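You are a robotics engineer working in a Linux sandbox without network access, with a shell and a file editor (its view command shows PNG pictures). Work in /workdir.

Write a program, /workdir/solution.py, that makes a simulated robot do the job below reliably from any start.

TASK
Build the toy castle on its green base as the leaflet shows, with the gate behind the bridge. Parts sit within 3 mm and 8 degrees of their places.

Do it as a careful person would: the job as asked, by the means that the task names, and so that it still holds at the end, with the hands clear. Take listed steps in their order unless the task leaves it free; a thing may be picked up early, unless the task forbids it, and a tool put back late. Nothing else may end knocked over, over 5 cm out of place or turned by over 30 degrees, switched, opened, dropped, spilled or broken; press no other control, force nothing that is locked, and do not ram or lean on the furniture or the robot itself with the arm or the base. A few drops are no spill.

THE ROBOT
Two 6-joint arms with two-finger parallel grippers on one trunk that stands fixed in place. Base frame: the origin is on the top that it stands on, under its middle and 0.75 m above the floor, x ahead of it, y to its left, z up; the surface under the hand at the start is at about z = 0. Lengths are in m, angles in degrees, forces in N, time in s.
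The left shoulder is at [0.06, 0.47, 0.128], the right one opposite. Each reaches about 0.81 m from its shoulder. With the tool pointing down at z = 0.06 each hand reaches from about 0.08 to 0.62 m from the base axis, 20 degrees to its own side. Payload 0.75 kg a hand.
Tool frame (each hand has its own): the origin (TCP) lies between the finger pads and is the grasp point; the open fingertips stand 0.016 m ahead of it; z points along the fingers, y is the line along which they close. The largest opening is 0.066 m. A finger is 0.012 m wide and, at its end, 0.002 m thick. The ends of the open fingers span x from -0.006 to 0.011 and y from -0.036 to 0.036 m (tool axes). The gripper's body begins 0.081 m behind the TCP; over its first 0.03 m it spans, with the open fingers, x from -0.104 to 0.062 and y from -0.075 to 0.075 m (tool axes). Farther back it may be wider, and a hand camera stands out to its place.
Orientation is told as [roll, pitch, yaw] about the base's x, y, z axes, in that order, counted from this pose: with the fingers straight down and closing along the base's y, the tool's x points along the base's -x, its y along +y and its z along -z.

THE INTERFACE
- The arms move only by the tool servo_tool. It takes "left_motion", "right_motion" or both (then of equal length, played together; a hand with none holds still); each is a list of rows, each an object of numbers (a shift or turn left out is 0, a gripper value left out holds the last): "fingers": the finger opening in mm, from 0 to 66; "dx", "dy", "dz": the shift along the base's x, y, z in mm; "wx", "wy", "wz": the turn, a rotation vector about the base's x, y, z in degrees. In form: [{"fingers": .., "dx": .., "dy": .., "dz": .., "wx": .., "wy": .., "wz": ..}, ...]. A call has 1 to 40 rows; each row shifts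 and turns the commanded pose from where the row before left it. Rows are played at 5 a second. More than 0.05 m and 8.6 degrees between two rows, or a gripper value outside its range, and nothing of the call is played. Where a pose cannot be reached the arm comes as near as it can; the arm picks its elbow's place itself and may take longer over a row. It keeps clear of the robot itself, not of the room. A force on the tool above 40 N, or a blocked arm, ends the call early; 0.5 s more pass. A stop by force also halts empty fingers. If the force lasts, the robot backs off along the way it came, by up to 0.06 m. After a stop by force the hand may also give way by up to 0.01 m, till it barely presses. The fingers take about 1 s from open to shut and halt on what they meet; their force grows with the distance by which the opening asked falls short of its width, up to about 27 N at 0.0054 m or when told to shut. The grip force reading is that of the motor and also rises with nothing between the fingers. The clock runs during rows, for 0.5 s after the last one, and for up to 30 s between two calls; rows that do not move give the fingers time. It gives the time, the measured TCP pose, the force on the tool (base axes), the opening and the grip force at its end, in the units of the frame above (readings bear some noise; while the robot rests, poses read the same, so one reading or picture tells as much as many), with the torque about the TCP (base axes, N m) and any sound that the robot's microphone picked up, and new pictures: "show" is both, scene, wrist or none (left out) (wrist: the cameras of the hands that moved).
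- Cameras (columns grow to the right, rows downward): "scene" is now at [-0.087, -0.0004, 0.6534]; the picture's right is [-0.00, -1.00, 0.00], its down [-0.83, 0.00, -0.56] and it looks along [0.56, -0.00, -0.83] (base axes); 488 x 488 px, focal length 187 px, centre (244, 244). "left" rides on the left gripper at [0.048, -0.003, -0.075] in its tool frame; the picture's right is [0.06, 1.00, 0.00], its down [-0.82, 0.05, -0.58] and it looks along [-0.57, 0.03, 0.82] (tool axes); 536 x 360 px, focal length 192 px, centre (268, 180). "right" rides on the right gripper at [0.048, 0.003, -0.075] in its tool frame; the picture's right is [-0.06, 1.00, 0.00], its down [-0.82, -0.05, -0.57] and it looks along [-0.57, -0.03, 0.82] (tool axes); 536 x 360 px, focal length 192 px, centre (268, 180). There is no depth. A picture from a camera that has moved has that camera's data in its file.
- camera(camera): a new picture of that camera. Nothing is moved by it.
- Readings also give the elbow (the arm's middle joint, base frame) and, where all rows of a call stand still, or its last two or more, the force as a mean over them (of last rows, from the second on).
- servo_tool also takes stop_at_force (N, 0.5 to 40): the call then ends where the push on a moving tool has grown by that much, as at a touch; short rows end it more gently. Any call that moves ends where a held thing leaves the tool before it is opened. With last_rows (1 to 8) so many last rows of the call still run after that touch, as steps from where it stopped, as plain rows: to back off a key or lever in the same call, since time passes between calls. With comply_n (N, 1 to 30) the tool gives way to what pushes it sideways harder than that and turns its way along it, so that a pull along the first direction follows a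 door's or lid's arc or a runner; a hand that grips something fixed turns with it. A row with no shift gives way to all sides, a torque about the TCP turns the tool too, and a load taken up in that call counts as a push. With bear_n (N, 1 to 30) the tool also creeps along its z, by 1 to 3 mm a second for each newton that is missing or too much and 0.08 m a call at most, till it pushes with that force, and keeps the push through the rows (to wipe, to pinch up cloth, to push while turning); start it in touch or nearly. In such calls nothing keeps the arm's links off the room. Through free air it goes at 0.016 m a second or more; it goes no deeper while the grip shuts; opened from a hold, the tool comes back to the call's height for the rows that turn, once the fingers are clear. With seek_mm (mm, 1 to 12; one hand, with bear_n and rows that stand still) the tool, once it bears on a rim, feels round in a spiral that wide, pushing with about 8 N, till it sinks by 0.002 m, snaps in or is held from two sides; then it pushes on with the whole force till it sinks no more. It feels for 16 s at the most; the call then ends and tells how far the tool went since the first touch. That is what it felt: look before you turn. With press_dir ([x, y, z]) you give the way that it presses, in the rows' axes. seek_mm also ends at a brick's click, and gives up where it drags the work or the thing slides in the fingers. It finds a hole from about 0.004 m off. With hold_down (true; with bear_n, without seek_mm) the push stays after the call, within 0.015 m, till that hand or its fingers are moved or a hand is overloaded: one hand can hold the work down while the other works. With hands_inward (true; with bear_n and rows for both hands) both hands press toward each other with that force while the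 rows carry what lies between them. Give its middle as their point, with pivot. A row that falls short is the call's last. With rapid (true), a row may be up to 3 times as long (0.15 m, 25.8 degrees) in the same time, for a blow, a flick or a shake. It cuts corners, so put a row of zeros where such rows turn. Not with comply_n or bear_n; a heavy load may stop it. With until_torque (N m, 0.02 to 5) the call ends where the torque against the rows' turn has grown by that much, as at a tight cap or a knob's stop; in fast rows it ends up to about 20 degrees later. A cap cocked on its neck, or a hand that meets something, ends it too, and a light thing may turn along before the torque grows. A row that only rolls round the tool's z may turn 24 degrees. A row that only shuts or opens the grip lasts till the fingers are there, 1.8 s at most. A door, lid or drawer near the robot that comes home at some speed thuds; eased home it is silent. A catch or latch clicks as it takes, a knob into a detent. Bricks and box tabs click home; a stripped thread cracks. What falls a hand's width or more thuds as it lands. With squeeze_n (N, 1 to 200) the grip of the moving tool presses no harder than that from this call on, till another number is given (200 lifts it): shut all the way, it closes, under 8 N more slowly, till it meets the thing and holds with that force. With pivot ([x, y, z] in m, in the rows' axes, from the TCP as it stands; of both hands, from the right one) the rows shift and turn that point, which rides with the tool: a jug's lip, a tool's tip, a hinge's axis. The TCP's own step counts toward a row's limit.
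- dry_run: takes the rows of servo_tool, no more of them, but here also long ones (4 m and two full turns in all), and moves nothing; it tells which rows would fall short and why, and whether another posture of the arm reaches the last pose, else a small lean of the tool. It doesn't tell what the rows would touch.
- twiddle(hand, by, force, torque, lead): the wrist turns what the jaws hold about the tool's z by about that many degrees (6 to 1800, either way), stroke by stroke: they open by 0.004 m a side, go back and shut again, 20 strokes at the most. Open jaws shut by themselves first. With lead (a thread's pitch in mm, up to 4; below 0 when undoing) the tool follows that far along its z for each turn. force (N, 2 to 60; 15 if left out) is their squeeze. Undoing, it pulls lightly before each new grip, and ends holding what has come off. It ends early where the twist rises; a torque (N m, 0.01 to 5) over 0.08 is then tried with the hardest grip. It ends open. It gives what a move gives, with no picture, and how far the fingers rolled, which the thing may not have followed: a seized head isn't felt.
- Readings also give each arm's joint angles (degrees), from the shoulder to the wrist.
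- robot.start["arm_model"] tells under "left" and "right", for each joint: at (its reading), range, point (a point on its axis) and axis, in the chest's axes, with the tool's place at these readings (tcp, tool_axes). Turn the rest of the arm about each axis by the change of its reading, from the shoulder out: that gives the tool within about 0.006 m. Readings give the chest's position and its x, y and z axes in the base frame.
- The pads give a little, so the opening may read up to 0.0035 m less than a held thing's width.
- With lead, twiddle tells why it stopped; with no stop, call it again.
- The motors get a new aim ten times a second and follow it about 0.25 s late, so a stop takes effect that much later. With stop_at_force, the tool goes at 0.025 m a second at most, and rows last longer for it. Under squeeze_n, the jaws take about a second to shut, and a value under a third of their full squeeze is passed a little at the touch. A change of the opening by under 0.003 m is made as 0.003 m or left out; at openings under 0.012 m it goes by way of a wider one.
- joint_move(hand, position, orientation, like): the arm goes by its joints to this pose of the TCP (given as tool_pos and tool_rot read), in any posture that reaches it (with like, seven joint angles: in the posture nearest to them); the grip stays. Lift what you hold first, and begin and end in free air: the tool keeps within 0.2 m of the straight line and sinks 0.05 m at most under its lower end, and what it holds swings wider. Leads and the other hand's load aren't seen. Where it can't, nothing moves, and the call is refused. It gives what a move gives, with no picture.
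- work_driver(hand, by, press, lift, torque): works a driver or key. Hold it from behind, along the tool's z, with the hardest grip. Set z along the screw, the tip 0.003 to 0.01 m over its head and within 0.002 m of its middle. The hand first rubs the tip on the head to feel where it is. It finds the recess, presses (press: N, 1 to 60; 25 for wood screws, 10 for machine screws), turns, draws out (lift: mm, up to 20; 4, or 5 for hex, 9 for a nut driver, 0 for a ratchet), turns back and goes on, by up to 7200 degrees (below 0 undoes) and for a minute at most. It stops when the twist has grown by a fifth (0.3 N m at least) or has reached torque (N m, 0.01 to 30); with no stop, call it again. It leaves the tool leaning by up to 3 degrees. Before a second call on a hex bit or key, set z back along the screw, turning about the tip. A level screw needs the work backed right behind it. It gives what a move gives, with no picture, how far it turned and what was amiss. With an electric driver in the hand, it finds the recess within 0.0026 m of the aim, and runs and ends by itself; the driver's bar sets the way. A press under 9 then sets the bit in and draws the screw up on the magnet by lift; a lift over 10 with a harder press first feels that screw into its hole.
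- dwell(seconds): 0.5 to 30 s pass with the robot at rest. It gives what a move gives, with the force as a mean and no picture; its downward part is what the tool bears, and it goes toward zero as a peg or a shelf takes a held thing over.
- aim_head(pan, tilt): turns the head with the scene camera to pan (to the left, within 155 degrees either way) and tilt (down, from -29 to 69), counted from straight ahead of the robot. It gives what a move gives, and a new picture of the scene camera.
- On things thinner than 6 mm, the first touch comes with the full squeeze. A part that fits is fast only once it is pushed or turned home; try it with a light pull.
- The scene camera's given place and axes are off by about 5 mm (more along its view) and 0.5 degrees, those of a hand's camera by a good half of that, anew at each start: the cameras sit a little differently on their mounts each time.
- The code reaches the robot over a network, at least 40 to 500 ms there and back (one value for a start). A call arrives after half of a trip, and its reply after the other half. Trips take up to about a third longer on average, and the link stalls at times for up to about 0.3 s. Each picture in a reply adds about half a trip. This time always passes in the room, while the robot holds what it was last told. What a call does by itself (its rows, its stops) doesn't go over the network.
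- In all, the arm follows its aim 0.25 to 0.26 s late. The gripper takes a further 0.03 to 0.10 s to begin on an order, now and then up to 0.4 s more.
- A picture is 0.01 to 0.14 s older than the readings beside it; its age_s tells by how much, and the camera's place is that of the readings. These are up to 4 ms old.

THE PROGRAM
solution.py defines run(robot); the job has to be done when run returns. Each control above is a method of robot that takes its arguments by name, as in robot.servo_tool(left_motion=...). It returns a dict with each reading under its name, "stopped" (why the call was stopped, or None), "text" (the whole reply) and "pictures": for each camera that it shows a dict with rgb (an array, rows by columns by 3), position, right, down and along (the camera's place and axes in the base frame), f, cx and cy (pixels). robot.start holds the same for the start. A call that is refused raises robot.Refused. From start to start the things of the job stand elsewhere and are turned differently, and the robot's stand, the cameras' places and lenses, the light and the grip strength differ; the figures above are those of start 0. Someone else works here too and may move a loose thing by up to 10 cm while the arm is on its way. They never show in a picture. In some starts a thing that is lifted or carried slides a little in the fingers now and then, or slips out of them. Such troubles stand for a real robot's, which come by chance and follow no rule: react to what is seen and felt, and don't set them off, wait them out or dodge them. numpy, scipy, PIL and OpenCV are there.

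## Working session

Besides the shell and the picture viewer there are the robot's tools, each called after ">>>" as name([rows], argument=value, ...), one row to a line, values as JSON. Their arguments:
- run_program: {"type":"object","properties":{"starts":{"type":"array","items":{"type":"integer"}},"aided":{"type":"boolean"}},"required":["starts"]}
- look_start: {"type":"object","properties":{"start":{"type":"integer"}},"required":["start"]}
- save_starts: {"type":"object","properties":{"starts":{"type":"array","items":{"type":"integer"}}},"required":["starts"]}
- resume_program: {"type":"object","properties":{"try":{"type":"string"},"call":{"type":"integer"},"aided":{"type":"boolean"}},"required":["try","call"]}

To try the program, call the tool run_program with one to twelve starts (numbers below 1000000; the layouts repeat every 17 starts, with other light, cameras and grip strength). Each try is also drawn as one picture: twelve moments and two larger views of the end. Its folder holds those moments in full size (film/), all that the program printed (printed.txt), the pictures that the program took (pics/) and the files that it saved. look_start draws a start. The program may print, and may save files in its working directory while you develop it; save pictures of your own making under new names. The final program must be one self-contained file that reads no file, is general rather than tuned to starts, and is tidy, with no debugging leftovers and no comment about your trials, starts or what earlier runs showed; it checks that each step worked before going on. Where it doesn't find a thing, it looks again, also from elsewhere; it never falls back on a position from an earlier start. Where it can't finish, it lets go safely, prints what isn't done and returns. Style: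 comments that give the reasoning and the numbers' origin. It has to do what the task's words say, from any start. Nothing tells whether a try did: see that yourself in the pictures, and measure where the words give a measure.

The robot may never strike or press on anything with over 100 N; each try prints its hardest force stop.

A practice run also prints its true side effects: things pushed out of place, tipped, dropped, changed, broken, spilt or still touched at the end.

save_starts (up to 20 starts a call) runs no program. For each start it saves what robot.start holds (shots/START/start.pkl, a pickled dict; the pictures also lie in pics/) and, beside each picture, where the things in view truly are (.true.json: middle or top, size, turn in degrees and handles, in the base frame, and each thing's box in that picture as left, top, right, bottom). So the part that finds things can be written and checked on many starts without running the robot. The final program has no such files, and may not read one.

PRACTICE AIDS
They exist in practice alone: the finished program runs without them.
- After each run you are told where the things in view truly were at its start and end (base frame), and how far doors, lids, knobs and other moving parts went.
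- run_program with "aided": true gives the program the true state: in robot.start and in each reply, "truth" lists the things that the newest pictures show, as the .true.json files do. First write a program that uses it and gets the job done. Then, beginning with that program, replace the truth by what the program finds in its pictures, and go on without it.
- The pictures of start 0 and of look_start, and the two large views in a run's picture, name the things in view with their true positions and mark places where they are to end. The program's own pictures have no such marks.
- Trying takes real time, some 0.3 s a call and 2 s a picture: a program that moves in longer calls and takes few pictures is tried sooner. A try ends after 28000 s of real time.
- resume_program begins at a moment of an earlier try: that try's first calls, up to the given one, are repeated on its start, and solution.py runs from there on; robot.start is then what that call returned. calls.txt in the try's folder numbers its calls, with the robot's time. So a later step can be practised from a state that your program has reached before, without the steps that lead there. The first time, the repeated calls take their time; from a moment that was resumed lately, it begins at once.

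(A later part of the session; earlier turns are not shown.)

```bash
cd /workdir && cat src/f_scene.py
```

```text
from e_arm import *  #DEV


# ---------------------------------------------------------------------------------------------
# The scene: what stands where. Every picture corrects it, and the arm that took it.
# ---------------------------------------------------------------------------------------------

KIT = {"roof": 3, "tower": 3, "turret": 3, "gate": 1, "battlement": 2, "keep": 1, "bridge": 1, "flag": 1}
NEARBY = cells((30, 580), (-522.5, 523))   # where the parts are laid out
AFAR = cells((-25, 800), (-687.5, 688))    # as far as a hand gets, for what has rolled away


def spread(doubt, T=np.eye(4)):
    """Covariance in base axes of six deviations along the axes of T."""
    R = block_diag(T[:3, :3], T[:3, :3])
    return R @ np.diag(np.square(doubt)) @ R.T


def pin_down(view, mover, bodies, others, doubt, least=0.47, leaps=()):
    """Fit one pose that may be far off. Unless the present one leads to a good fit, start again from
    the likeliest of many others within its doubt, also after each of the motions `leaps`. Returns
    the quality of the best; if that is under `least`, all stays as it was and the answer is 0."""
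    start = {body: body.T for body in {mover, view, *bodies, *others} if mover in body.line()}

    def restore(poses, motion=np.eye(4)):
        for body, T in poses.items():
            body.T = motion @ T

    def attempt(motion, favour=0.0):
        restore(start, motion)
        fit = Fit([view], bodies, {mover: doubt}, others)
        seen, evidence = sum(map(fit.seen, bodies)), sum(map(fit.evidence, bodies))
        return evidence + favour * seen, 0.45 + evidence / max(seen, 1), {body: body.T for body in start}

    # Another pose has to be better by more than the qualities' scatter. Most of the flag's edges
    # are those of its pole, which fit well even if it has slid or turned.
    tries = [attempt(np.eye(4), 0.04)]
    for leap in [np.eye(4), *leaps] if tries[0][1] < 0.6 or mover.shape is SHAPES["flag"] else ():
        restore(start, leap)
        steps = np.random.default_rng(0).multivariate_normal(np.zeros(6), 2 * doubt, 4000)
        motions = likely_steps(view, bodies, [*bodies, *others], steps, mover.middle())
        tries += [attempt((inverse(motion) if view in start else motion) @ leap) for motion in motions]
    _, quality, poses = max(tries, key=lambda t: t[0])
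    restore(poses if quality >= least else start)
    return quality * (quality >= least)


@functools.cache
def halo(kind):
    """Where a loose part may be once someone has moved it by up to 100 mm."""
    height = SHAPES[kind].corners[:, 2].max() - 6
    return Shape([cylinder((-250, 270), (height, 270))], spacing=20.0)


class Scene:
    def __init__(self, robot):
        self.robot = robot
        self.arms = [Arm(robot, side) for side in ("left", "right")]
        self.base = self.leaflet = None
        self.parts, self.lost = [], []

    def missing(self):
        counts = {kind: count - sum(part.kind == kind for part in self.parts) for kind, count in KIT.items()}
        return {kind: count for kind, count in counts.items() if count}

    def forget(self, part):
        trace("  FORGET", part.kind, part.T[:3, 3])  #DEV
        self.parts.remove(part)
        self.lost.append(part)
        part.parent = None

    def standing(self):
        """All that is there, but for the arms and what they hold."""
        bodies = [Body(pose(), CAMERA_POST), *map(Arm.foot, self.arms), self.leaflet, self.base, *self.parts]
        return [body for body in bodies if body and body.parent not in self.arms]

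    def obstacles(self, arm):
        """All that this arm must keep clear of."""
        other = self.arms[arm is self.arms[0]]
        return self.standing() + other.parts(other.T, other.opening)

    def halos(self, arm):
        """An empty hand passes high over wherever a loose part may be by now. One that has slipped
        out over the base may have stayed that high."""
        loose = self.lost + [part for part in self.parts if not part.parent and not arm.held]
        lifts = [part.lowest() * (norm(part.middle()[:2] - self.base.T[:2, 3]) < 130) for part in loose]
        return [Body(pose([*part.middle()[:2], lift]), halo(part.kind)) for part, lift in zip(loose, lifts)]

    def doubt(self, thing):
        """How far a thing may be from where it was last seen, when nothing has touched it."""
        if thing is self.base:
            return spread((1, 1, 0.02, 0.02, 0.02, 0.4))
        spin = spread((0, 0, 0, 0, 0, thing.kind == "flag"), thing.T)  # it is round
        if thing.parent is self.base:
            return spread((0.4, 0.4, 0.05, 0.05, 0.05, 1)) + 2 ** 2 * spin
        if thing.parent:  # flat pads leave it free to slide along them and to turn between them
            return spread((1, 0.4, 1, 0.5, 1.5, 0.6), thing.parent.T) + 0.7 ** 2 * spin
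        return spread((1.5, 1.5, 0.02, 0.02, 0.02, 2) if is_resting(thing) else (1.5, 1.5, 1, 2, 2, 2)) + 8 ** 2 * spin

    def rein_in(self, thing, play):
        """The errors of many fits must not add up: a built part stays within this play of its place."""
        if thing.parent is self.base:
            aside = (thing.T[:3, 3] - carry(self.base.T, thing.home)) * [1, 1, 0]
            thing.T = shifted(thing.T, -unit(aside) * max(0, norm(aside) - play))

    def look(self, arm, touched=None):
        """Take a picture with this hand and correct all that it shows. `touched` gives wider doubts
        for things that may have moved. Returns the view, and for each thing that shows well enough
        the quality of its fit."""
        view, touched = arm.view(), touched or {}
        for part in self.parts:
            self.rein_in(part, 1.3)
        others = self.obstacles(arm)
        near = [thing for thing in [self.base, *self.parts] if thing is not arm.held
                and norm(thing.middle() - view.T[:3, 3]) < 480 and view.share(thing) > 0]
        if arm.held:
            self.find_in_hand(arm, view, others)
            others.append(arm.held)
        steady = [thing for thing in near if thing not in touched] or near
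        if steady:
            pin_down(view, arm, steady, others, arm.pose_doubt() + spread((1.5, 1.5, 0.5, 0.1, 0.1, 0.3)))
        for thing in near:
            if thing in touched:
                pin_down(view, thing, [thing], others, touched[thing])
        things, qualities = near + [arm.held] * bool(arm.held), {}
        # What does not fit must not pull the rest along: go again without it.
        start = {body: body.T for body in (arm, view, self.base, *self.parts)}
        while things:
            doubts = {arm: arm.pose_doubt(), **{thing: self.doubt(thing) for thing in things}}
            fit = Fit([view], things, doubts, others, (4, 2.5, 2))
            qualities.update({thing: fit.quality(thing) for thing in things if fit.shows(thing)})
            fitting = [thing for thing in things if qualities.get(thing, 1) > 0.42]
            trace(" look", arm.side, "moved", offset(arm.truly(arm.q), arm.T), " ".join(f"{t.kind[:4]}{'*' * (t is arm.held)}:{fit.quality(t):.2f}/{fit.seen(t):.0f}{versus(t) if t is arm.held or t is self.base or t in touched else ''}" for t in things if fit.shows(t)))  #DEV
            if fitting == things:
                arm.learn(fit.doubt(arm))
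                break
            things = fitting
            for body, T in start.items():
                body.T = T
        for thing in near:
            if thing in self.parts and not thing.parent and thing in things:
                if thing.kind == "flag":
                    find_pennant(thing, [view], others)
                elif thing.kind in FACINGS and np.ptp(np.sort(thing.votes)[-2:]) < 120:
                    face(thing, [view], others, self.doubt(thing))
            if qualities.get(thing, 1) < 0.55:  # it may have caught on the wrong edges
                self.rein_in(thing, 0.4)
            if qualities.get(thing, 1) < 0.5 and not thing.parent:
                qualities[thing] = self.recheck(thing, qualities[thing], view, others)
        view.on_base = inverse(self.base.T) @ view.T  # this stays true when the base's pose is corrected
        return view, qualities

    def find_in_hand(self, arm, view, others):
        """A held part may have slid a little, or else have sunk between the pads or swung round their ends."""
        part = arm.held
        start = part.T  #DEV
        quality = pin_down(view, part, [part], others, 9 * self.doubt(part))
        if quality < 0.6:
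            slips = [(15, 0), (30, 0), (50, 0), *((0, swing) for swing in (-75, -50, -25, 25, 50, 75))]
            leaps = [nudge(np.r_[-sunk * UP, swing * arm.T[:3, 1]], carry(arm.T, TIP)) for sunk, swing in slips]
            pin_down(view, part, [part], others, spread((5, 1.5, 5, 8, 9, 5), arm.T), max(0.6, quality + 0.2), leaps)
        if norm(offset(start, part.T)) > 3.5: trace("  SLID", part.kind, offset(start, part.T))  #DEV

    def recheck(self, thing, before, view, others):
        """A loose thing is not seen well at its pose: look round that, and forget it if it is gone.
        From afar, its colour there is enough to keep it."""
        wide = (5, 5, 0.02, 0.02, 0.02, 3 if thing is self.base else 8) if is_resting(thing) else (3, 3, 3, 5, 5, 5)
        start = thing.T  #DEV
        quality = pin_down(view, thing, [thing], others, spread(wide), least=max(0.55, before + 0.15))
        trace("  recheck", thing.kind, start[:3, 3], f"{before:.2f} -> {quality:.2f} tint {tint_of(thing, view, others):.2f}", offset(start, thing.T))  #DEV
        if not quality and before < 0.33 and thing is not self.base:
            if norm(thing.middle() - view.T[:3, 3]) < 250 or tint_of(thing, view, others) < 0.7:
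                self.forget(thing)
        return quality or before

    def refit(self, part, views):
        """A copy of a built part as these pictures together show it, free to stand high or to lean,
        and the quality of its fit: 0 if they hardly show it. The flag is tried at several turns."""
        def fitted(T):
            thing = Thing(part.kind, T)
            fit = Fit(views, [thing], {thing: (1.5, 1.5, 1.5, 1, 1, 3)}, others)
            return fit.evidence(thing), thing, max(fit.quality(thing), 0.01) * fit.shows(thing)

        others = [body for body in self.standing() if body is not part]
        for view in views:
            view.T = self.base.T @ view.on_base
        _, thing, quality = fitted(part.T)
        if part.kind == "flag":
            find_pennant(thing, views, others)
            _, thing, quality = max((fitted(thing.T @ pose(yaw=yaw)) for yaw in (0, -6, 6)), key=lambda t: t[0])
        return thing, quality

    def find(self, arm, view, lying):
        """Look through a picture for the parts that are missing, and return those that it shows."""
        where = [cell for cell in (AFAR if lying else NEARBY) if norm(cell - view.T[:3, 3]) < 450]
        if lying:
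            where += list(carry(self.base.T, cells((-82.5, 83), (-82.5, 83), PLATE)))
        others, known, found = self.obstacles(arm), len(self.parts), []
        for kind, count in self.missing().items():
            found += search(kind, count, view, where, upright(kind), others)
            if lying:
                found += search(kind, count, view, where, toppled(kind), others, LYING)
        for _, thing in sorted(found, key=lambda pair: -pair[0]):
            if thing.kind in self.missing() and not any(map(thing.overlaps, self.obstacles(arm))):
                trace("  found", thing.kind, thing.T[:3, 3], round(yaw_of(thing.T)), "lean", round(lean_of(thing.T)), round(_), versus(thing))  #DEV
                self.parts.append(thing)
        return self.parts[known:]

    def study(self, kind, views, centre, reach, guesses=()):
        """Look for a missing part in several pictures at once, however it lies."""
        others, found = self.standing(), []
        for T in [*guesses, *rummage(kind, views, centre, reach, others)]:
            thing = Thing(kind, T)
            face(thing, views, others, (6, 6, 6, 10, 10, 10), (6, 4, 2.5, 2))
            if kind == "flag":
                find_pennant(thing, views, others)
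            thing, fit = levelled(thing, views, others)
            tint = max(tint_of(thing, view, others) for view in views)
            trace("   study", kind, f"q {fit.quality(thing):.2f} ev {fit.evidence(thing):.0f} tint {tint:.2f} at", thing.middle(), "up", thing.T[2, :3], "low", round(thing.lowest(), 1), is_resting(thing), any(map(thing.overlaps, others)), level=2)  #DEV
            if fit.quality(thing) > 0.55 and fit.shows(thing) and tint > 0.5 and not any(map(thing.overlaps, others)):
                found.append((fit.evidence(thing), thing))
        if found:
            self.parts.append(max(found, key=lambda pair: pair[0])[1])
            trace("  STUDY", kind, reach, [round(e) for e, _ in found], "at", self.parts[-1].middle(), "up", self.parts[-1].T[2, :3], "low", round(self.parts[-1].lowest(), 1))  #DEV
        if not found: trace("  STUDY", kind, reach, "nothing")  #DEV

    def head_views(self):
        """A picture from the head, and for as long as more are asked for, others with it turned."""
        for aim in (None, (15, 48), (-15, 64), (0, 56)):
            reply = self.robot.aim_head(pan=aim[0], tilt=aim[1]) if aim else self.robot.camera(camera="scene")
            view = View(reply["pictures"]["scene"], camera_pose(reply["pictures"]["scene"]))
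            view.hidden |= view.cover([body for arm in self.arms for body in arm.parts(arm.T, arm.opening)], 0)
            yield view

    def find_base(self):
        """Find the base, and the leaflet that the arms must keep clear of."""
        for view in self.head_views():
            found = search("base", 1, view, cells((140, 530), (-192.5, 193)), upright("base"), ())
            self.base = found[0][1] if found else self.base
            known = [self.base] if self.base else []
            found = search("leaflet", 1, view, cells((415, 640), (-220, 220)), upright("leaflet"), known)
            self.leaflet = found[0][1] if found else self.leaflet
            if self.base and self.leaflet:
                break
        if not self.base:
            raise Trouble("the base is not to be seen")
        trace("base", self.base.T[:3, 3], yaw_of(self.base.T), "leaflet", self.leaflet and self.leaflet.T[:3, 3])  #DEV

    def follow_base(self):
        """Find the base again with all that is built on it, which someone may have moved."""
        castle = [thing for thing in [self.base, *self.parts] if self.base in thing.line()]
        for view, reach in zip(self.head_views(), (40, 60, 60, 80)):
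            if pin_down(view, self.base, castle, (), spread((reach, reach, 0.02, 0.02, 0.02, 8))):
                trace("base", self.base.T[:3, 3], yaw_of(self.base.T), versus(self.base))  #DEV
                return
        raise Trouble("the base is not to be seen")
```

```bash
cd /workdir && cat src/g_plan.py
```

```text
from f_scene import *  #DEV


# ---------------------------------------------------------------------------------------------
# Planning: which hand takes which part how, and by which way it goes.
# ---------------------------------------------------------------------------------------------

Move = collections.namedtuple("Move", "cost arm part grip goal")

X, Y, _ = np.eye(3)
FLATS = [polar(1, angle) for angle in (30, 90, 150)]
ASKEW = [turn(angle, 0, 0) @ Y for angle in (-16, 16)]
ROUGH = 5  # the cost of a hold that is not exact enough to build with

# Where the fingertips bear, the directions in which they may close, the width there and a cost.
# They bear near the middle of the weight and low enough for a cap to fit between the fingers.
# Rough holds only serve to set a part down elsewhere, when it is hemmed in or has fallen over.
# The flag is taken 20 degrees askew, so that the camera sees its pennant beside the pole. A roof is
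# as wide as its slope makes it at that height, and its narrow upper faces give the worst hold.
WALL_HOLDS = [((0, 0, 43), ASKEW, 11.8, ROUGH), *(((x, 0, 30), [Y], 11.8, ROUGH) for x in (-30, 30)),
              *(((x, 0, 29), [UP], 58, ROUGH) for x in (-30.4, 30.4))]
HOLDS = {
    "tower": [((0, 0, 40), [Y], 52.1, 0), ((0, 0, 64.5), FLATS, 44.75, ROUGH),
              *((turn(0, 0, a) @ [3.4, rib, 36], [polar(1, a)], 58.85, ROUGH) for a in (-30, 30) for rib in (-8, 8))],
    "gate": [((0, 0, 41), [Y], 11.8, 0), *WALL_HOLDS],
    "battlement": [((0, 0, 36), [Y], 11.8, 0), *WALL_HOLDS, *(((x, 0, 29), [UP], 58, ROUGH) for x in (-10.15, 10.15))],
    "keep": [((0, 0, 84), FLATS, 34.2, 0)],
    "bridge": [((0, 0, 9.5), [Y], 43.6, 0), *(((0, y, 10), [X], 56, ROUGH) for y in (-19, 19))],
    "turret": [((0, 0, 16), FLATS, 52.2, 0)],
    "flag": [((0, 0, 11), [polar(1, a) for a in (70, 110)], 14.5, 0),
             ((0, 0, 11), [polar(1, a) for a in (-50, -30, -10, 10, 30, 50, 90)], 14.5, ROUGH)],
    "roof": [((0, 0, 30), FLATS, 53, 0), ((0, 0, 42), FLATS, 45, 0), ((0, 0, 54), FLATS, 37, 3)],
}
WIDER = 16.0                 # the fingers open by this much more than the part is wide
STEEPEST = 0.45              # the fingers point down at least so much: they lean by 63 degrees at most
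MARGIN = 16.0                # clearance on the way, where the arm trails its command by some mm
NEIGHBOURHOOD = 180.0        # a part this near to another may be in the way of the hand that takes that
JOINT_STEPS = np.array([3.5, 3.0, 4.0, 7.0, 6.0, 7.5])  # degrees a row: about 0.17 m/s at full stretch


class Grip:
    """T is the tool's pose in the part's frame; `back` takes the fingertips well clear of the part."""

    def __init__(self, shape, T, width, cost=0):
        self.T, self.width, self.cost = T, width, cost
        self.opening = min(width + WIDER, WIDEST)
        self.back = max(55, TIP[2] + 20 - carry(inverse(T), shape.corners)[:, 2].min())


def grip_of(arm):
    """The grip in which this hand has its part by now."""
    return Grip(arm.held.shape, inverse(arm.held.T) @ arm.T, arm.opening)


@functools.cache
def grips(kind):
    """Each hold, with the hand turned about the closing direction and either way round. With the
    fingers 4 mm less deep, it also serves for a part that lies low on the table, unless that is round."""
    part, shorts, found = Body(np.eye(4), SHAPES[kind]), [0] if kind == "flag" else [0, 4], []
    for point, directions, width, cost in HOLDS[kind]:
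        for closing, flip, pitch, short in itertools.product(directions, (1, -1), np.arange(-180, 180, 7.5), shorts):
            across = unit(np.cross(flip * closing, -UP if abs(closing[2]) < 0.5 else Y))
            R = np.c_[across, flip * closing, np.cross(across, flip * closing)] @ turn(0, pitch, 0)
            T = pose(point - R @ (TIP + short * UP), R)
            squash = 4 if directions is ASKEW else 1  # a wall that is taken askew gives way
            if part.gap(Body(T, GRIPPER)) > 6 and min(map(part.gap, fingers_at(T, width))) > -squash:
                found.append(Grip(part.shape, T, width, max(cost, ROUGH) + 1 if short else cost))
    return found


def backed(T, distance):
    return T @ pose((0, 0, -distance))


def clearance(bodies, obstacles):
    return min(min([body.lowest(), *map(body.gap, obstacles)]) for body in bodies)


@functools.cache
def leeway(kind):
    """By how much a part may be left tilted: 20 degrees short of where it would tip over."""
    return min(tipping(kind, np.eye(4)).min() - 20, 25)


def eased(kind, T, grip):
    """A squat part may be left a little tilted, where the hand would else lean by over 45 degrees.
    It rocks back from that, and is far from tipping over."""
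    along = (T @ grip.T)[:3, 2]
    tilt = min(180 - lean_of(T @ grip.T) - 45, leeway(kind))
    if tilt <= 0 or lean_of(T) > 1:
        return T
    foot = carry(T, SHAPES[kind].corners[SHAPES[kind].corners[:, 2] == 0])
    return nudge(np.r_[0, 0, 0, tilt * unit(np.cross(UP, along))], foot[(foot @ along).argmax()]) @ T


@functools.cache
def ladder(kind):
    """The ways of resting, ranked by how many moves it takes to stand the part up from there: one
    grip must suit both ends of a move. With each rung come the grips that can leave a part so."""
    def suited(T):
        tools = {grip: eased(kind, T, grip) @ grip.T for grip in grips(kind)}
        return {grip for grip, tool in tools.items() if tool[2, 2] < -STEEPEST
                and min(Body(tool, GRIPPER).lowest() - 4, clearance(fingers_at(tool, grip.opening), ())) > 3}

    rungs, others = [([np.eye(4)], suited(np.eye(4)))], [(T, suited(T)) for T in rests(kind)[1:]]
    while near := [(T, suit) for T, suit in others if suit & rungs[-1][1] and tipping(kind, T).min() > 6.5]:
        others = [(T, suit) for T, suit in others if not suit & rungs[-1][1]]
        rungs.append(([T for T, _ in near], set().union(*(suit for _, suit in near))))
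    return rungs


class Stand:
    """A pose at which a part is taken or left, and what each arm and grip costs there. The hand
    comes and goes backward along its fingers, and upward by `rise` with the part."""

    def __init__(self, scene, part, T, rise=30.0, without=(), easy=False):
        self.part, self.T, self.rise, self.easy = part, T, rise, easy
        self.obstacles = [body for body in scene.standing() if body is not part and body not in without]
        self.strain, self.crowding = functools.cache(self.strain), functools.cache(self.crowding)

    def pose(self, grip):
        return eased(self.part.kind, self.T, grip) if self.easy else self.T

    def strain(self, arm, grip):
        tool = self.pose(grip) @ grip.T
        if tool[2, 2] > -STEEPEST:
            return np.inf
        # Leaning away from its camera, the hand sees the part's side and what is under it.
        pitch, roll = np.degrees(np.arcsin(-tool[2, :2]))
        cost = ((pitch - (8 if self.part.kind in ("gate", "battlement") else 20)) / 25) ** 2 + abs(roll) / 30
        cost += (lean_of(self.pose(grip)) - lean_of(self.T)) / 2.5
        for T in (tool, shifted(tool, self.rise * UP), backed(tool, grip.back)):
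            q = arm.joints_for(T)
            if arm.spare(q) < 3:
                return np.inf
            cost += 2 * np.exp(-arm.spare(q) / 10) + (q[3] / 120) ** 2
        return cost

    def crowding(self, arm, grip):
        tool = self.pose(grip) @ grip.T
        least = arm.own_gap(tool, grip.opening)
        for T in (tool, *(backed(tool, share * grip.back) for share in (0.5, 1)),
                  *(shifted(tool, share * self.rise * UP) for share in (0.5, 1))):
            bodies = arm.parts(T, grip.opening)
            # Only the fingertips may come as near as 3 mm to the table.
            least = min(least, clearance(bodies, self.obstacles), bodies[0].lowest() - 4)
            if least < 3:
                return np.inf
        return 4 * max(0, 1 - least / 14) ** 2


class Planner:
    def __init__(self, scene):
        self.scene = scene
        self.tried = collections.Counter()  # a grip that has failed on a part costs more next time

    def move(self, start, ends=(None,), among=None):
        """The best way from one stand to any of some others in one go, by a fine grip or by one of
        those given. With no ends, it is the best way to take the part. Clearances take long to
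        check, so that is left out for moves that cannot be the best any more."""
        part, options = start.part, []
        for arm, grip in itertools.product(self.scene.arms, grips(part.kind)):
            if (grip.cost < ROUGH if among is None else grip in among) and start.strain(arm, grip) < np.inf:
                cost = grip.cost + 2 * self.tried[part, arm, grip] + start.strain(arm, grip)
                options += [(cost + (end.strain(arm, grip) if end else 0), arm, grip, end) for end in ends]
        best = Move(np.inf, None, part, None, None)
        for cost, arm, grip, end in sorted(options, key=lambda option: option[0]):
            for stand in filter(None, (start, end)):
                cost += stand.crowding(arm, grip) if cost < best.cost else 0
            if cost < best.cost:
                best = Move(cost, arm, part, grip, end and end.pose(grip))
        return best

    def free_stands(self, part, postures, shun=None):
        """Poses on the table with room for the part and a hand, spot by spot, the nearest first."""
        others = [body for body in self.scene.standing() if body is not part]
        spots = grid(np.arange(110, 471, 20), span(440, 20), [0])
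        if shun:
            spots = spots[np.linalg.norm(spots - shun.middle(), axis=1) > NEIGHBOURHOOD]
        room = np.full(len(spots), 70.0)
        for body, height in itertools.product(others, (5, 45)):
            room = np.minimum(room, body.shape.distance(carry(inverse(body.T), spots + height * UP)))
        merits = np.where(room > 40, 4 * room - np.linalg.norm(spots - part.middle(), axis=1), -np.inf)
        for spot in spots[peaks(spots, merits, 50, 60)]:
            poses = [pose(spot, yaw=yaw) @ posture for posture in postures
                     for yaw in range(0, REPEAT[part.kind] if lean_of(posture) < 1 else 360, 20)]
            poses = [T for T in poses if min(map(Body(T, part.shape).gap, others)) > 20]
            yield [Stand(self.scene, part, T, easy=True) for T in poses]

    def detour(self, start, ends=(), shun=None):
        """Where no one move will do: set the part down so that one will, or as near to upright as can be."""
        part, onward = start.part, functools.partial(self.move, ends=ends) if ends else None
        best = Move(np.inf, None, part, None, None)
        for postures, suited in ladder(part.kind):
            least, finds = self.move(start, among=suited).cost, 0
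            for stands in self.free_stands(part, postures, shun) if least < np.inf else ():
                options = [(self.move(start, [stand], suited), stand) for stand in stands]
                for move, stand in sorted(options, key=lambda option: option[0].cost):
                    if move.cost < best.cost and onward:
                        move = move._replace(cost=move.cost + onward(stand).cost)
                    best = min(best, move, key=lambda move: move.cost)
                finds += best.cost < np.inf
                if best.cost < least + 2 + 2 * finds:  # the longer the search, the less choosy
                    break
            if best.cost < np.inf or is_standing(part):
                break
            onward = functools.partial(self.move, among=suited)
        return best

    def make_room(self, start, built):
        """For a part that its neighbours hem in: a move that takes the worst of them away. If it has
        fallen into the castle, that is taken down again as far as it must be, the last part first."""
        scene, part, every = self.scene, start.part, set(grips(start.part.kind))
        hardship = self.move(start, among=every).cost

        def gain(others):
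            return min(hardship, 30) - min(self.move(Stand(scene, part, part.T, without=others), among=every).cost, 30)

        distances = {other: norm(other.middle() - part.middle()) for other in scene.parts if not other.parent}
        near = [other for other, distance in distances.items() if 0 < distance < NEIGHBOURHOOD]
        if hardship > ROUGH + 3 and gain(near) > 3:
            culprits = sorted(near, key=lambda other: distances[other] / 100 - gain([other]))
        else:
            culprits = built[-1:] if hardship == np.inf and gain(near + built) > 3 else []
        moves = (self.detour(Stand(scene, other, other.T), shun=part) for other in culprits)
        return next((move for move in moves if move.cost < np.inf), None)

    def resting_place(self, arm):
        """A pose on the table at which this hand can leave what it holds, upright if it can be."""
        grip = grip_of(arm)
        for postures, _ in ladder(arm.held.kind):
            postures = [T for T in postures if (eased(arm.held.kind, T, grip) @ grip.T)[2, 2] < -STEEPEST]
            for stands in self.free_stands(arm.held, postures):
                for stand in sorted(stands, key=lambda stand: stand.strain(arm, grip)):
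                    if stand.strain(arm, grip) < 15 and stand.crowding(arm, grip) < 2.5:
                        return stand.pose(grip)
        return None


def raised(arm, T, height):
    """Joint angles for this pose lifted to a height, and drawn toward the shoulder as far as the
    reach demands. A wrist that cannot keep the hand's direction stays as it is."""
    wrist, inward = arm.joints_for(T)[3:], unit((arm.shoulder - T[:3, 3]) * [1, 1, 0])
    options = [arm.joints_for(shifted(T, max(0, height - T[2, 3]) * UP + pull * inward)) for pull in range(0, 150, 15)]
    options += [np.r_[q[:3], wrist] for q in options]
    return next((q for q in options if arm.spare(q) > 3 and np.abs(q[3:] - wrist).max() < 90), arm.joints_for(T))


def gaps_at(arm, T, obstacles):
    """Clearances of the arm and its load, with the tool at T: to the table and to each obstacle."""
    bodies = arm.parts(T, arm.opening)
    if arm.held:
        bodies.append(Body(T @ inverse(arm.T) @ arm.held.T, arm.held.shape))
    return np.array([min(body.lowest() for body in bodies), *(min(map(other.gap, bodies)) for other in obstacles)])


def in_the_open(arm, T, obstacles):
    """The lowest pose straight over this one that is well clear of everything, or else the clearest."""
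    best = (-np.inf, T)
    for option in (shifted(T, rise * UP) for rise in range(0, 161, 10)):
        if arm.spare(arm.joints_for(option)) < 2 or best[0] >= MARGIN:
            break
        gap = gaps_at(arm, option, obstacles).min()
        best = (gap, option) if gap > best[0] + 1 else best
    return best[1]


def route(arm, goal, obstacles):
    """A way to the goal by straight lines in the joints, as low as it can be, so that what slips
    does not fall far. Near its ends, where the hand is close to things on purpose, it only has to
    draw away from them."""
    def ways():
        yield []
        middle = arm.truly((arm.q + arm.joints_for(goal)) / 2)
        across = unit(np.cross(goal[:3, 3] - arm.T[:3, 3], UP))
        for rise, swerve in sorted(grid(range(0, 300, 15), span(180, 60)), key=lambda pair: pair[0] + abs(pair[1]) / 3):
            corners = [arm.T, shifted(middle, swerve * across), goal] if swerve else [arm.T, goal]
            yield [raised(arm, T, min(arm.T[2, 3], goal[2, 3]) + rise) for T in corners]
        for _ in range(200):
            yield [raised(arm, T, chance.uniform(100, 400)) + chance.normal(0, 3 * JOINT_STEPS)
                   for T in (arm.T, middle, goal)]

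    def is_clear(q):
        T = arm.truly(q)
        needs = [end_gaps + 0.15 * norm(T[:2, 3] - end[:2, 3]) - 3 for end, end_gaps in ends]
        return (gaps_at(arm, T, obstacles) >= np.minimum(MARGIN, np.minimum(*needs))).all()

    ends, chance = [(T, gaps_at(arm, T, obstacles)) for T in (arm.T, goal)], np.random.default_rng(0)
    for corners in ways():
        if min(map(arm.spare, corners), default=1) > 0:
            qs = [arm.q, *corners, arm.joints_for(goal)]
            path = np.vstack([np.linspace(a, b, int(np.abs((b - a) / JOINT_STEPS).max()) + 2)[1:]
                              for a, b in zip(qs, qs[1:])])
            if all(map(is_clear, chance.permutation(path))):
                return list(map(arm.truly, path))
    raise Trouble(f"the {arm.side} arm finds no clear way")
```

```bash
cd /workdir && sed -n 1,290p src/h_job.py
```

```text
from g_plan import *  #DEV


# ---------------------------------------------------------------------------------------------
# The job.
# ---------------------------------------------------------------------------------------------

class Place:
    """Where a part belongs, in the base's frame, and the heights over that at which it has to find
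    a peg or a slot. `on` are the places that hold it."""

    def __init__(self, kind, T, entries, on=()):
        self.kind, self.T, self.entries, self.on = kind, T, entries, on
        self.part = None

    def is_wall(self):
        return len(self.on) == 2


def leaflet_steps():
    """The leaflet's steps 2 to 9. Within a step, what is farthest from the hand goes in first."""
    def storey(kind, height, entry, under):
        return {a: Place(kind, pose(polar(STUD_CIRCLE, a, height), yaw=a + 180), [entry], under and [under[a]])
                for a in (0, 240, 120)}

    def wall(kind, a, b):
        return Place(kind, pose((towers[a].T[:3, 3] + towers[b].T[:3, 3]) / 2, yaw=(a + b) / 2 + 90),
                     [TOWER_SHOULDER, 55.3], [towers[a], towers[b]])

    towers = storey("tower", PLATE, 12.1, ())
    turrets = storey("turret", PLATE + TOWER_SHOULDER, 8.2, towers)
    roofs = storey("roof", PLATE + TOWER_SHOULDER + TURRET_CAP, 24, turrets)
    keep = Place("keep", pose((0, 0, PLATE)), [14.2])
    return [*towers.values(), wall("gate", 120, 240), wall("battlement", 240, 0), wall("battlement", 0, 120), keep,
            Place("bridge", pose((np.mean(PINS), 0, PLATE)), [10]), *turrets.values(),
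            Place("flag", pose((0, 0, PLATE + KEEP_CAP), yaw=-90), [12.1], [keep]), roofs[120], roofs[0], roofs[240]]


SLOTS = [polar(29, angle) for angle in (-30, 30)]  # their middles, in a tower's frame

# Views of the table for the left hand, mirrored for the right: x, y, heading and pitch. They are
# high enough to pass over any part, and turn the wrist enough to tell its joints' zeros apart.
VIEWPOINTS = [(300, 110, -60, 10), (220, 120, 5, 0), (400, 230, -10, 0), (260, 290, 40, -10),
              (140, 220, -20, -10), (330, 400, -100, -5), (290, 250, -140, 5)]

# N: many times a part's weight, and far from harming it. A roof is a wedge between the fingers: a
# light squeeze may let it slide and a hard one drive it out, so after a slip the other is tried.
SQUEEZE, ROOF_SQUEEZES = 20.0, (18.0, 12.0)
JOSTLED = (1.5, 1.5, 0.05, 0.05, 0.05, 3)  # doubt in the pose of a part that has settled on its peg
TRIES = 10      # at one peg or slot, or at finding a move that the robot allows
PATIENCE = 10   # troubles with no more parts in place than before; a vain search counts thrice
STEPS = 150     # moves in all: 15 parts, some twice, and room for taking the castle down again


class NotFound(Trouble):
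    """The whole table has been searched in vain."""


def hand_pose(arm, x, y, z, heading=0, pitch=0):
    return pose((x, arm.sign * y, z), turn(0, 0, arm.sign * heading) @ turn(0, -pitch, 0) @ DOWN)


class Job:
    def __init__(self, robot):
        self.scene, self.places = Scene(robot), leaflet_steps()
        self.planner = Planner(self.scene)
        self.arms = self.scene.arms
        self.chance = np.random.default_rng(0)
        self.mishaps, self.unloading, self.roof_slips = (Trouble, robot.Refused), None, 0

    # Getting about

    def make_way(self, arm):
        self.park(self.arms[arm is self.arms[0]])

    def travel(self, arm, goal):
        self.make_way(arm)
        self.cross(arm, goal)

    def cross(self, arm, goal):
        """Rise into the open and go over to the goal, or to where it is open above the goal."""
        obstacles = self.scene.obstacles(arm) + self.scene.halos(arm)
        start = in_the_open(arm, arm.T, obstacles)
        if start[2, 3] > arm.T[2, 3]:
            arm.glide(start, 12)
        arm.follow(route(arm, in_the_open(arm, goal, obstacles), obstacles))

    def park(self, arm):
        home = hand_pose(arm, 250, 420, 270)
        if norm(offset(arm.T, home)) > 40:
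            self.cross(arm, home)
            arm.anchor()

    # Looking

    def viewpoints(self):
        return [(arm, hand_pose(arm, x, y, 235, *turned)) for arm in self.arms for x, y, *turned in VIEWPOINTS]

    def viewpoints_round(self, point, away=125):
        """Up to four poses from which a hand's camera sees this point between the fingers."""
        found = []
        for arm in sorted(self.arms, key=lambda arm: norm(arm.shoulder - point)):
            for swing in (0, 60, -60):
                heading = yaw_of((point - arm.shoulder)[:, None]) + swing
                R = turn(0, 0, heading) @ turn(0, -15, 0) @ DOWN
                T = pose(point + polar(-away, heading, max(120, 200 - point[2])), R)
                if arm.spare(arm.joints_for(T)) > 4:
                    found.append((arm, T))
        return found[:4]

    def tour(self, viewpoints, touched=None):
        """Look from each of these poses that can be reached."""
        for arm, T in viewpoints:
            try:
                self.travel(arm, T)
            except Trouble as trouble:
                print(f"A viewpoint is left out: {trouble}.")
                arm.anchor()
            else:
                if arm.opening < WIDEST - 4:
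                    arm.set_fingers(WIDEST)
                yield arm, *self.scene.look(arm, touched)

    def survey(self):
        """Both hands go over their halves of the table. That also teaches them their flaws."""
        self.scene.find_base()
        for arm, view, _ in self.tour(self.viewpoints()):
            self.scene.find(arm, view, lying=False)

    def sweep(self, viewpoints):
        """Search the view from each of these poses, till nothing is missing; returns the views. One
        picture leaves a fallen part's distance and turn in doubt, so a find is seen from more sides."""
        scene, views = self.scene, []
        for arm, view, _ in self.tour(viewpoints):
            views.append(view)
            for part in scene.find(arm, view, lying=True):
                sides = self.viewpoints_round(part.middle())[:3]
                more = [view for _, view, _ in self.tour(sides, {part: spread(LYING)})]
                scene.parts = [other for other in scene.parts if other is not part]
                scene.study(part.kind, [view, *more], part.middle(), 35, [part.T])
            if not scene.missing():
                break
        return views

    def hunt(self):
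        """Look for what is missing: round where it last was, down into the castle, then all over.
        It may also have dropped onto its own peg."""
        scene, castle = self.scene, self.scene.base.T[:3, 3]
        for centre, away in [*((part.middle() * [1, 1, 0], 125) for part in scene.lost[-3:]), (castle, 30)]:
            views = self.sweep(self.viewpoints_round(centre + self.chance.normal(0, (10, 10, 0)), away))
            for kind in scene.missing() if views else ():
                seats = [self.seat(place) for place in self.places if place.kind == kind and not place.part]
                scene.study(kind, views, centre, 150, [T @ pose(yaw=yaw) for T in seats for yaw in range(0, 60, 15)])
            if not scene.missing():
                break
        else:
            scatter = (20, 20, 5, 0, 0, 12)  # a search that is done again must not give the same pictures
            far = [(arm, nudge(self.chance.normal(0, scatter), T[:3, 3]) @ T) for arm, T in self.viewpoints()]
            centre = scene.lost[0].middle() if scene.lost else castle
            self.sweep(sorted(far, key=lambda viewpoint: norm(viewpoint[1][:2, 3] - centre[:2])))
        if scene.missing():
            raise NotFound(f"not to be found: {', '.join(scene.missing())}")
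        scene.lost = []

    def take_stock(self):
        """Know where all parts are. A loose one that has come to sit in an empty place counts as built."""
        scene = self.scene
        if scene.missing():
            self.hunt()
        for place, part in itertools.product(self.places, scene.parts):
            if not (place.part or part.parent) and self.sits_well(place, part):
                part.T = settled(part.kind, part.T, place.T[2, 3])
                self.install(part, place)
                trace("  ADOPT", part.kind)  #DEV

    # Places

    def built(self):
        return [place.part for place in self.places if place.part]

    def install(self, part, place):
        """Count a part as built."""
        part.parent, part.home, place.part = self.scene.base, place.T[:3, 3], part

    def reopen(self, part):
        """Count a part as loose again."""
        for place in self.places:
            if place.part is part:
                place.part = part.parent = None

    def sits_well(self, place, part):
        """Whether the part is within the task's 3 mm, and its 8 degrees less the doubt in the pictures."""
        errors = [offset(self.scene.base.T @ place.T @ twin, part.T) for twin in twins(place.kind)]
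        if place.part: trace("  sits", place.kind, min(errors, key=lambda error: norm(error[3:])), versus(part), versus(self.scene.base))  #DEV
        return part.kind == place.kind and norm(errors[0][:3]) < 3 and min(norm(error[3:]) for error in errors) < 5.5

    def confirm(self, place, views):
        """See that a part sits in its place, with more views from other sides if need be. If it does
        not, it is a loose part again. One that is hidden from all sides is left as it is."""
        scene, part = self.scene, place.part
        more = self.tour(self.viewpoints_round(part.middle()), {part: spread(JOSTLED)})
        for news in itertools.chain([[]], ([view] for _, view, _ in more)):
            views += news
            found, quality = scene.refit(part, views)
            trace("  refit", part.kind, len(views), quality)  #DEV
            if quality > (0.55 if len(views) < 4 else 0.48) and self.sits_well(place, found):
                return True
        if quality:
            self.reopen(part)
            part.T, view = found.T, max(views, key=lambda view: len(view.edge_points(part, scene.standing())[0]))
            if quality < 0.7 and not pin_down(view, part, [part], scene.standing(), spread((3, 3, 5, 5, 5, 5)), 0.65):
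                scene.forget(part)
        return not quality

    def inspect(self):
        """Look at the castle from both sides, and more closely at what does not show well, from the
        top down. What bears a part that sits well must sit well, too, and a wall cannot get out of
        its slots while its towers stand. Returns what is out of place."""
        scene, wrong = self.scene, []
        viewpoints = dict(reversed(self.viewpoints_round(carry(scene.base.T, 50 * UP))))
        views = [view for _, view, _ in self.tour(viewpoints.items())]
        for place in sorted(reversed(self.places), key=Place.is_wall):
            borne = [other for other in self.places if other.part and place in other.on]
            if place.is_wall() and all(tower.part for tower in place.on) or not all(map(Place.is_wall, borne)):
                continue
            if place.part and place.kind == "tower" and not borne:  # its slots may have been hidden so far
                face(place.part, views, scene.standing(), scene.doubt(place.part))
            if place.part and not self.confirm(place, views):
                wrong.append(place.kind)
        return wrong

    def seat(self, place):
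        """The pose to aim at. Pegs and slots have about 1 mm of play, so it follows the parts that
        hold it, as far as it must."""
        T = self.scene.base.T @ place.T
        under = [holder.part.T if holder.part else self.seat(holder) for holder in place.on]
        if place.is_wall():
            slots = [min(carry(tower, SLOTS), key=lambda slot: norm(slot - T[:3, 3])) for tower in under]
            along = (slots[0] - slots[1]) * np.sign((slots[0] - slots[1]) @ T[:3, 0])
            return pose([*((slots[0] + slots[1]) / 2)[:2], T[2, 3]], yaw=np.degrees(np.arctan2(along[1], along[0])))
        if under:
            aside = (under[0][:3, 3] - T[:3, 3]) * [1, 1, 0]
            twist = offset(T, under[0])[5] / 2 if place.kind == "turret" else 0
            return shifted(T, aside - unit(aside) * min(norm(aside), 0.5)) @ pose(yaw=twist)
        return T

    # Handling

    def approach(self, move):
        """Bring the open fingers round the part, with a look at each stage. They open wider than
        they must where there is room."""
        scene, arm, part, grip = self.scene, move.arm, move.part, move.grip
        expected, others = part.T, [body for body in scene.standing() if body is not part]

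        def room(opening):
            return min(clearance(arm.parts(part.T @ grip.T, opening), others), arm.own_gap(part.T @ grip.T, opening))

        self.travel(arm, backed(part.T @ grip.T, grip.back))
        wide = min(grip.opening + WIDER, WIDEST)
        arm.set_fingers(wide if room(wide) > min(8, room(grip.opening) - 0.5) else grip.opening)
        if arm.miss(backed(part.T @ grip.T, grip.back)) > 15:
            scene.look(arm)
        for distance, limit, tolerance in (grip.back, 25, 2), (0, 8, 1.2):
            if scene.missing() or norm(offset(expected, part.T)) > 12 or room(arm.opening) < 1.5:
                raise Trouble(f"things are not where they were, near the {part.kind}")
            arm.glide(backed(part.T @ grip.T, distance), 15, free=distance > 0)
            view, qualities = scene.look(arm)
            tint = tint_of(part, view, others) if is_standing(part) else 1
            trace("  tint", tint, "miss", arm.miss(backed(part.T @ grip.T, distance)), "opening", arm.opening)  #DEV
            if part in scene.parts and (qualities.get(part, 0) < 0.45 or tint < 0.25):
                scene.forget(part)
            if part not in scene.parts or arm.miss(backed(part.T @ grip.T, distance)) > limit:
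                raise Trouble(f"the {part.kind} is not where the fingers are to shut")
            arm.settle(backed(part.T @ grip.T, distance), tolerance)

    def take(self, move):
        """Shut the fingers on the part and lift it."""
        arm, part, grip = move.arm, move.part, move.grip
        self.approach(move)
        trace(" grasp error", offset(arm.T, part.T @ grip.T), versus(part))  #DEV
        arm.set_fingers(0, squeeze_n=ROOF_SQUEEZES[self.roof_slips % 2] if part.kind == "roof" else SQUEEZE)
        trace(" closed", arm.opening, grip.width, arm.squeeze)  #DEV
        if abs(arm.opening - grip.width) > 4.5:  # the pads give by up to 3.5 mm
            arm.set_fingers(grip.opening)
            arm.glide(backed(arm.T, grip.back), 15)
            raise Trouble(f"the fingers have not shut on the {part.kind} as they should")
        # The pads have centred and squared it; along them it is where it was seen.
        off = offset(np.eye(4), inverse(arm.T) @ part.T @ grip.T) * [1, 0, 1, 0, 1, part.kind == "flag"]
        part.T, part.parent = arm.T @ as_pose(off) @ inverse(grip.T), arm
        arm.held = part
```

```bash
cd /workdir && sed -n 291,540p src/h_job.py
```

```text
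        arm.glide(shifted(arm.T, 30 * UP), 10)

    def put(self, arm, seat, entries, under=()):
        """Lower the held part to the pose that seat() gives, on the things `under` it. The arm is soft:
        where the part lands on a rim, it stays behind its command and presses with only 2 to 4 N."""
        part, scene, hover = arm.held, self.scene, entries[0] + 4
        # A part that has sunk by 7 mm has found its peg or slot. On the table nothing can catch.
        stages, slack = [entry - 7 for entry in entries if entry > 20], 3.5 if entries[0] else 7
        aside, touched = np.zeros(3), {}

        def above(height):
            return shifted(seat(), height * UP + aside) @ inverse(part.T) @ arm.T

        def look():
            view, qualities = scene.look(arm, touched)
            if qualities.get(part, 0) < 0.42:
                raise Trouble(f"the {part.kind} is not in the fingers as it was")
            for thing in under:  # one that is mostly hidden, and grey against grey, cannot be judged
                in_sight = view.edge_points(thing, [part, *scene.standing()])[3].sum() > 250
                if in_sight and qualities.get(thing, 1) < (0.42 if thing is scene.base else 0.3):
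                    raise Trouble(f"the {thing.kind} is not where it was")

        def has_room():
            """Whether the hand, as it holds the part by now, can go down there and open."""
            others = [body for body in scene.standing() if body is not part]
            hands = (arm.parts(above(height), arm.opening + WIDER - 2) for height in (0, hover / 2))
            return min(clearance(hand, others) for hand in hands) > 0.5

        def line_up():
            """Bring it over its place, till a look finds it there."""
            for count in range(4):
                look()
                trace(" hover error", offset(part.T, shifted(seat(), hover * UP)))  #DEV
                if not has_room():
                    raise Trouble(f"the {part.kind} has slid too far in the fingers")
                near = count and arm.miss(above(hover)) < 3
                arm.settle(above(hover), 0.9 if count else 2.5, carry(inverse(arm.T), part.T[:3, 3]))
                if near:
                    break
            trace(" entry error", offset(part.T, shifted(seat(), hover * UP)), "aside", aside)  #DEV

        def sinks_to(height):
            """Lower it and look. If it is held up but not cocked, draw it a little past the middle."""
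            past = np.zeros(3)
            for _ in range(2):
                arm.glide(shifted(above(height), past), 4, free=False)
                trace(" down to", height, "left", offset(arm.T, above(height)))  #DEV
                look()
                error = offset(shifted(seat(), height * UP), part.T)
                trace(" is at", height, error)  #DEV
                if error[2] < slack or norm(error[3:5]) > 6:
                    break
                past = -np.clip(error[:3], -1.5, 1.5) * [1, 1, 0]
            return error[2] < slack and norm(error[3:5]) < slack

        def slides_home():
            arm.glide(above(0), 4, free=False)
            trace(" home, left", offset(arm.T, above(0)))  #DEV
            return arm.T[2, 3] - above(0)[2, 3] < 7

        self.travel(arm, above(hover + 15))
        for attempt in range(TRIES):
            line_up()
            caught = next((height for height in stages or [0] if not sinks_to(height)), None)
            if caught is None and (not stages or slides_home()):
                return
            # The pictures may be off by most of a mm. A wall that has met a tower's shoulder is raised
            # at that end, and is next aimed away from it. Other misses are not told apart.
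            if len(stages) > 1 and caught == stages[0]:
                aside = aside + 0.7 * np.tanh(offset(seat(), part.T)[3:] @ seat()[:3, 1] / 2) * seat()[:3, 0]
            else:
                aside = aside / 2 + self.chance.normal(0, 0.08 * (attempt + 1), 3) * [1, 1, 0]
            touched[scene.base] = spread((1.5, 1.5, 0.02, 0.02, 0.02, 0.7))
            # Cocked on a peg, it would take that along. So it is righted as it rises, where there is room.
            rise = max(0, Body(seat(), part.shape).lowest() + hover + 8 - part.lowest())
            arm.glide(above(hover + 8) if has_room() else shifted(arm.T, rise * UP), 10, free=False)
        raise Trouble(f"the {part.kind} does not go in")

    def let_go(self, arm, floor=0.0):
        """Open the fingers, so that the part sinks the last bit to this height, and draw them back."""
        part, grip = arm.held, grip_of(arm)
        arm.set_fingers(grip.opening)
        part.T, part.parent, arm.held = settled(part.kind, part.T, floor), None, None
        arm.glide(backed(arm.T, grip.back), 15)

    def set_down(self, arm, T):
        part = arm.held
        self.put(arm, lambda: T, [0])
        self.let_go(arm)
        self.scene.look(arm, {part: 4 * self.scene.doubt(part)})

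    def feel_down(self, arm):
        """For a part that cannot be made out in the fingers, or has no good place to go: lower the
        hand, over a free spot if it can be, until it stays behind its command, and let go."""
        part, scene = arm.held, self.scene
        with contextlib.suppress(*self.mishaps):
            spot = next(stands[0].T for stands in self.planner.free_stands(part, [np.eye(4)], scene.base) if stands)
            self.travel(arm, pose([*spot[:2, 3], 130], arm.T[:3, :3]))
        goal = arm.T
        with contextlib.suppress(*self.mishaps):
            while arm.T[2, 3] - goal[2, 3] < 5 and clearance(arm.parts(goal, WIDEST), scene.obstacles(arm)) > 8:
                goal = shifted(goal, -5 * UP)
                arm.glide(goal, 5, free=False)
        scene.forget(part)
        self.let_go(arm)

    def choose(self, place):
        """The next move toward filling this place, and whether it ends there. Like parts are
        shared out among the places that are left so that all of them come easiest."""
        scene, planner = self.scene, self.planner
        for part in sorted(scene.parts, key=lambda part: -part.middle()[2]):
            if not part.parent and (not is_standing(part) or part.gap(scene.base) < 10):  # it has fallen
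                start = Stand(scene, part, part.T)
                move = planner.detour(start)
                return move.cost > 30 and planner.make_room(start, self.built()) or move, False
        places = [other for other in self.places if other.kind == place.kind and not other.part]
        starts = [Stand(scene, part, part.T) for part in scene.parts if part.kind == place.kind and not part.parent]
        ends = [[Stand(scene, starts[0].part, self.seat(other) @ twin, other.entries[0] + 20)
                 for twin in twins(place.kind)] for other in places]
        moves = [[planner.move(start, stands) for stands in ends] for start in starts]
        costs = [[min(move.cost, 15) for move in row] for row in moves]
        shares = itertools.permutations(range(len(starts)))
        first = min(shares, key=lambda share: sum(costs[n][m] for m, n in enumerate(share[:len(places)])))[0]
        if costs[first][0] < 15:
            return moves[first][0], True
        return planner.make_room(starts[first], []) or planner.detour(starts[first], ends[0]), False

    def is_allowed(self, move):
        """Ask the robot about both ends of a move before a part is touched."""
        self.make_way(move.arm)
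        move.arm.set_fingers(move.grip.opening)
        return all(move.arm.can_reach([shifted(T, 30 * UP), shifted(T, -2 * UP), backed(T, move.grip.back)])
                   for T in (move.part.T @ move.grip.T, move.goal @ move.grip.T))

    def fill(self, place):
        """One move toward filling this place."""
        for _ in range(TRIES):
            move, direct = self.choose(place)
            if move.cost == np.inf or self.is_allowed(move):
                break
            trace("  barred", move.arm.side, move.cost)  #DEV
            self.planner.tried[move.part, move.arm, move.grip] += 10
        if move.cost == np.inf:
            raise Trouble(f"no way is found to take a {place.kind}")
        arm, part = move.arm, move.part
        trace("MOVE", part.kind, f"lean {lean_of(part.T):.0f}>{lean_of(move.goal):.0f}", "start pitch", np.degrees(np.arcsin(-(part.T @ move.grip.T)[2, :2])), "w", move.grip.width, arm.side, "direct" if direct else "detour", f"cost {move.cost:.1f}", "from", part.T[:3, 3], "to", move.goal[:3, 3], "pitch", np.degrees(np.arcsin(-(move.goal @ move.grip.T)[2, :2])), "grip cost", move.grip.cost)  #DEV
        twin = inverse(self.seat(place)) @ move.goal
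        self.planner.tried[part, arm, move.grip] += 1
        self.reopen(part)
        self.take(move)
        if direct:
            under = [self.scene.base, *(holder.part for holder in place.on)]
            self.put(arm, lambda: self.seat(place) @ twin, place.entries, under)
            if part.kind == "tower":  # pushed outward on their studs, towers leave the walls 1 mm more room
                arm.glide(shifted(arm.T, 0.5 * UP - 3 * part.T[:3, 0]), 1, free=False)
            self.let_go(arm, place.T[2, 3])
            self.install(part, place)
            if not self.confirm(place, [self.scene.look(arm, {part: spread(JOSTLED)})[0]]):
                raise Trouble(f"the {part.kind} has not stayed in its place")
        else:
            self.scene.look(arm)
            self.set_down(arm, move.goal)

    # The whole

    def unload(self, arm):
        """Set down what this hand holds, or note that it has slipped out."""
        scene, part = self.scene, arm.held
        self.roof_slips += part.kind == "roof"
        arm.set_fingers(0)
        if arm.opening < 1:
            scene.forget(part)
            arm.held = None
        elif scene.look(arm)[1].get(part, 0) < 0.5:
            self.feel_down(arm)
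        elif norm(offset(part.T, settled(part.kind, part.T))) < 5:  # it has slid back onto the table
            self.let_go(arm)
        elif self.unloading is part or (T := self.planner.resting_place(arm)) is None:
            self.feel_down(arm)
        else:
            self.unloading = part  # should this fail, it is not tried twice
            self.set_down(arm, T)
        self.unloading = None

    def free_hands(self):
        """Leave nothing in the hands, and take them aside."""
        for arm in self.arms:
            arm.anchor()
            if arm.held:
                self.unload(arm)
        for arm in sorted(self.arms, key=lambda arm: abs(arm.T[1, 3])):
            self.park(arm)

    def step(self, shaken):
        """Do the next thing that is to be done, and return whether there was any. After a trouble,
        nothing is taken for granted."""
        scene = self.scene
        if shaken:
            self.free_hands()
            if scene.base:
                scene.follow_base()
            else:
                self.survey()
            if self.built():
                with contextlib.suppress(NotFound):  # a part that is not known may hide others
                    self.take_stock()
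                self.inspect()
        self.take_stock()
        DEV["snapshot"](self)  #DEV
        if place := next((place for place in self.places if not place.part), None):
            self.fill(place)
        elif wrong := self.inspect():
            raise Trouble(f"out of place: {', '.join(wrong)}")
        else:
            self.free_hands()
        return bool(place)

    def give_up(self):
        """Leave nothing in the hands. If there is no better way, a part goes down where it is."""
        with contextlib.suppress(*self.mishaps):
            self.free_hands()
        for arm in self.arms:
            with contextlib.suppress(*self.mishaps):
                if arm.held:
                    self.feel_down(arm)
                    self.park(arm)
        print("Not done:", ", ".join(place.kind for place in self.places if not place.part) or "the last check")

    def build(self, shaken=True):
        troubles = collections.Counter()  # by the number of parts that are in place
        for _ in range(STEPS):
            try:
                if not self.step(shaken):
                    print("The castle is built.")
                    return
                shaken = False
            except Exception as trouble:  # whatever it is, the hands must not be left as they are
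                print(f"Trouble: {trouble}.")
                trace("TROUBLE", trouble, "" if isinstance(trouble, self.mishaps) else __import__("traceback").format_exc())  #DEV
                shaken = True
                troubles[len(self.built())] += 3 if isinstance(trouble, NotFound) else 1
                if max(troubles.values()) > PATIENCE:
                    break
        self.give_up()


def run(robot):
    Job(robot).build()
```

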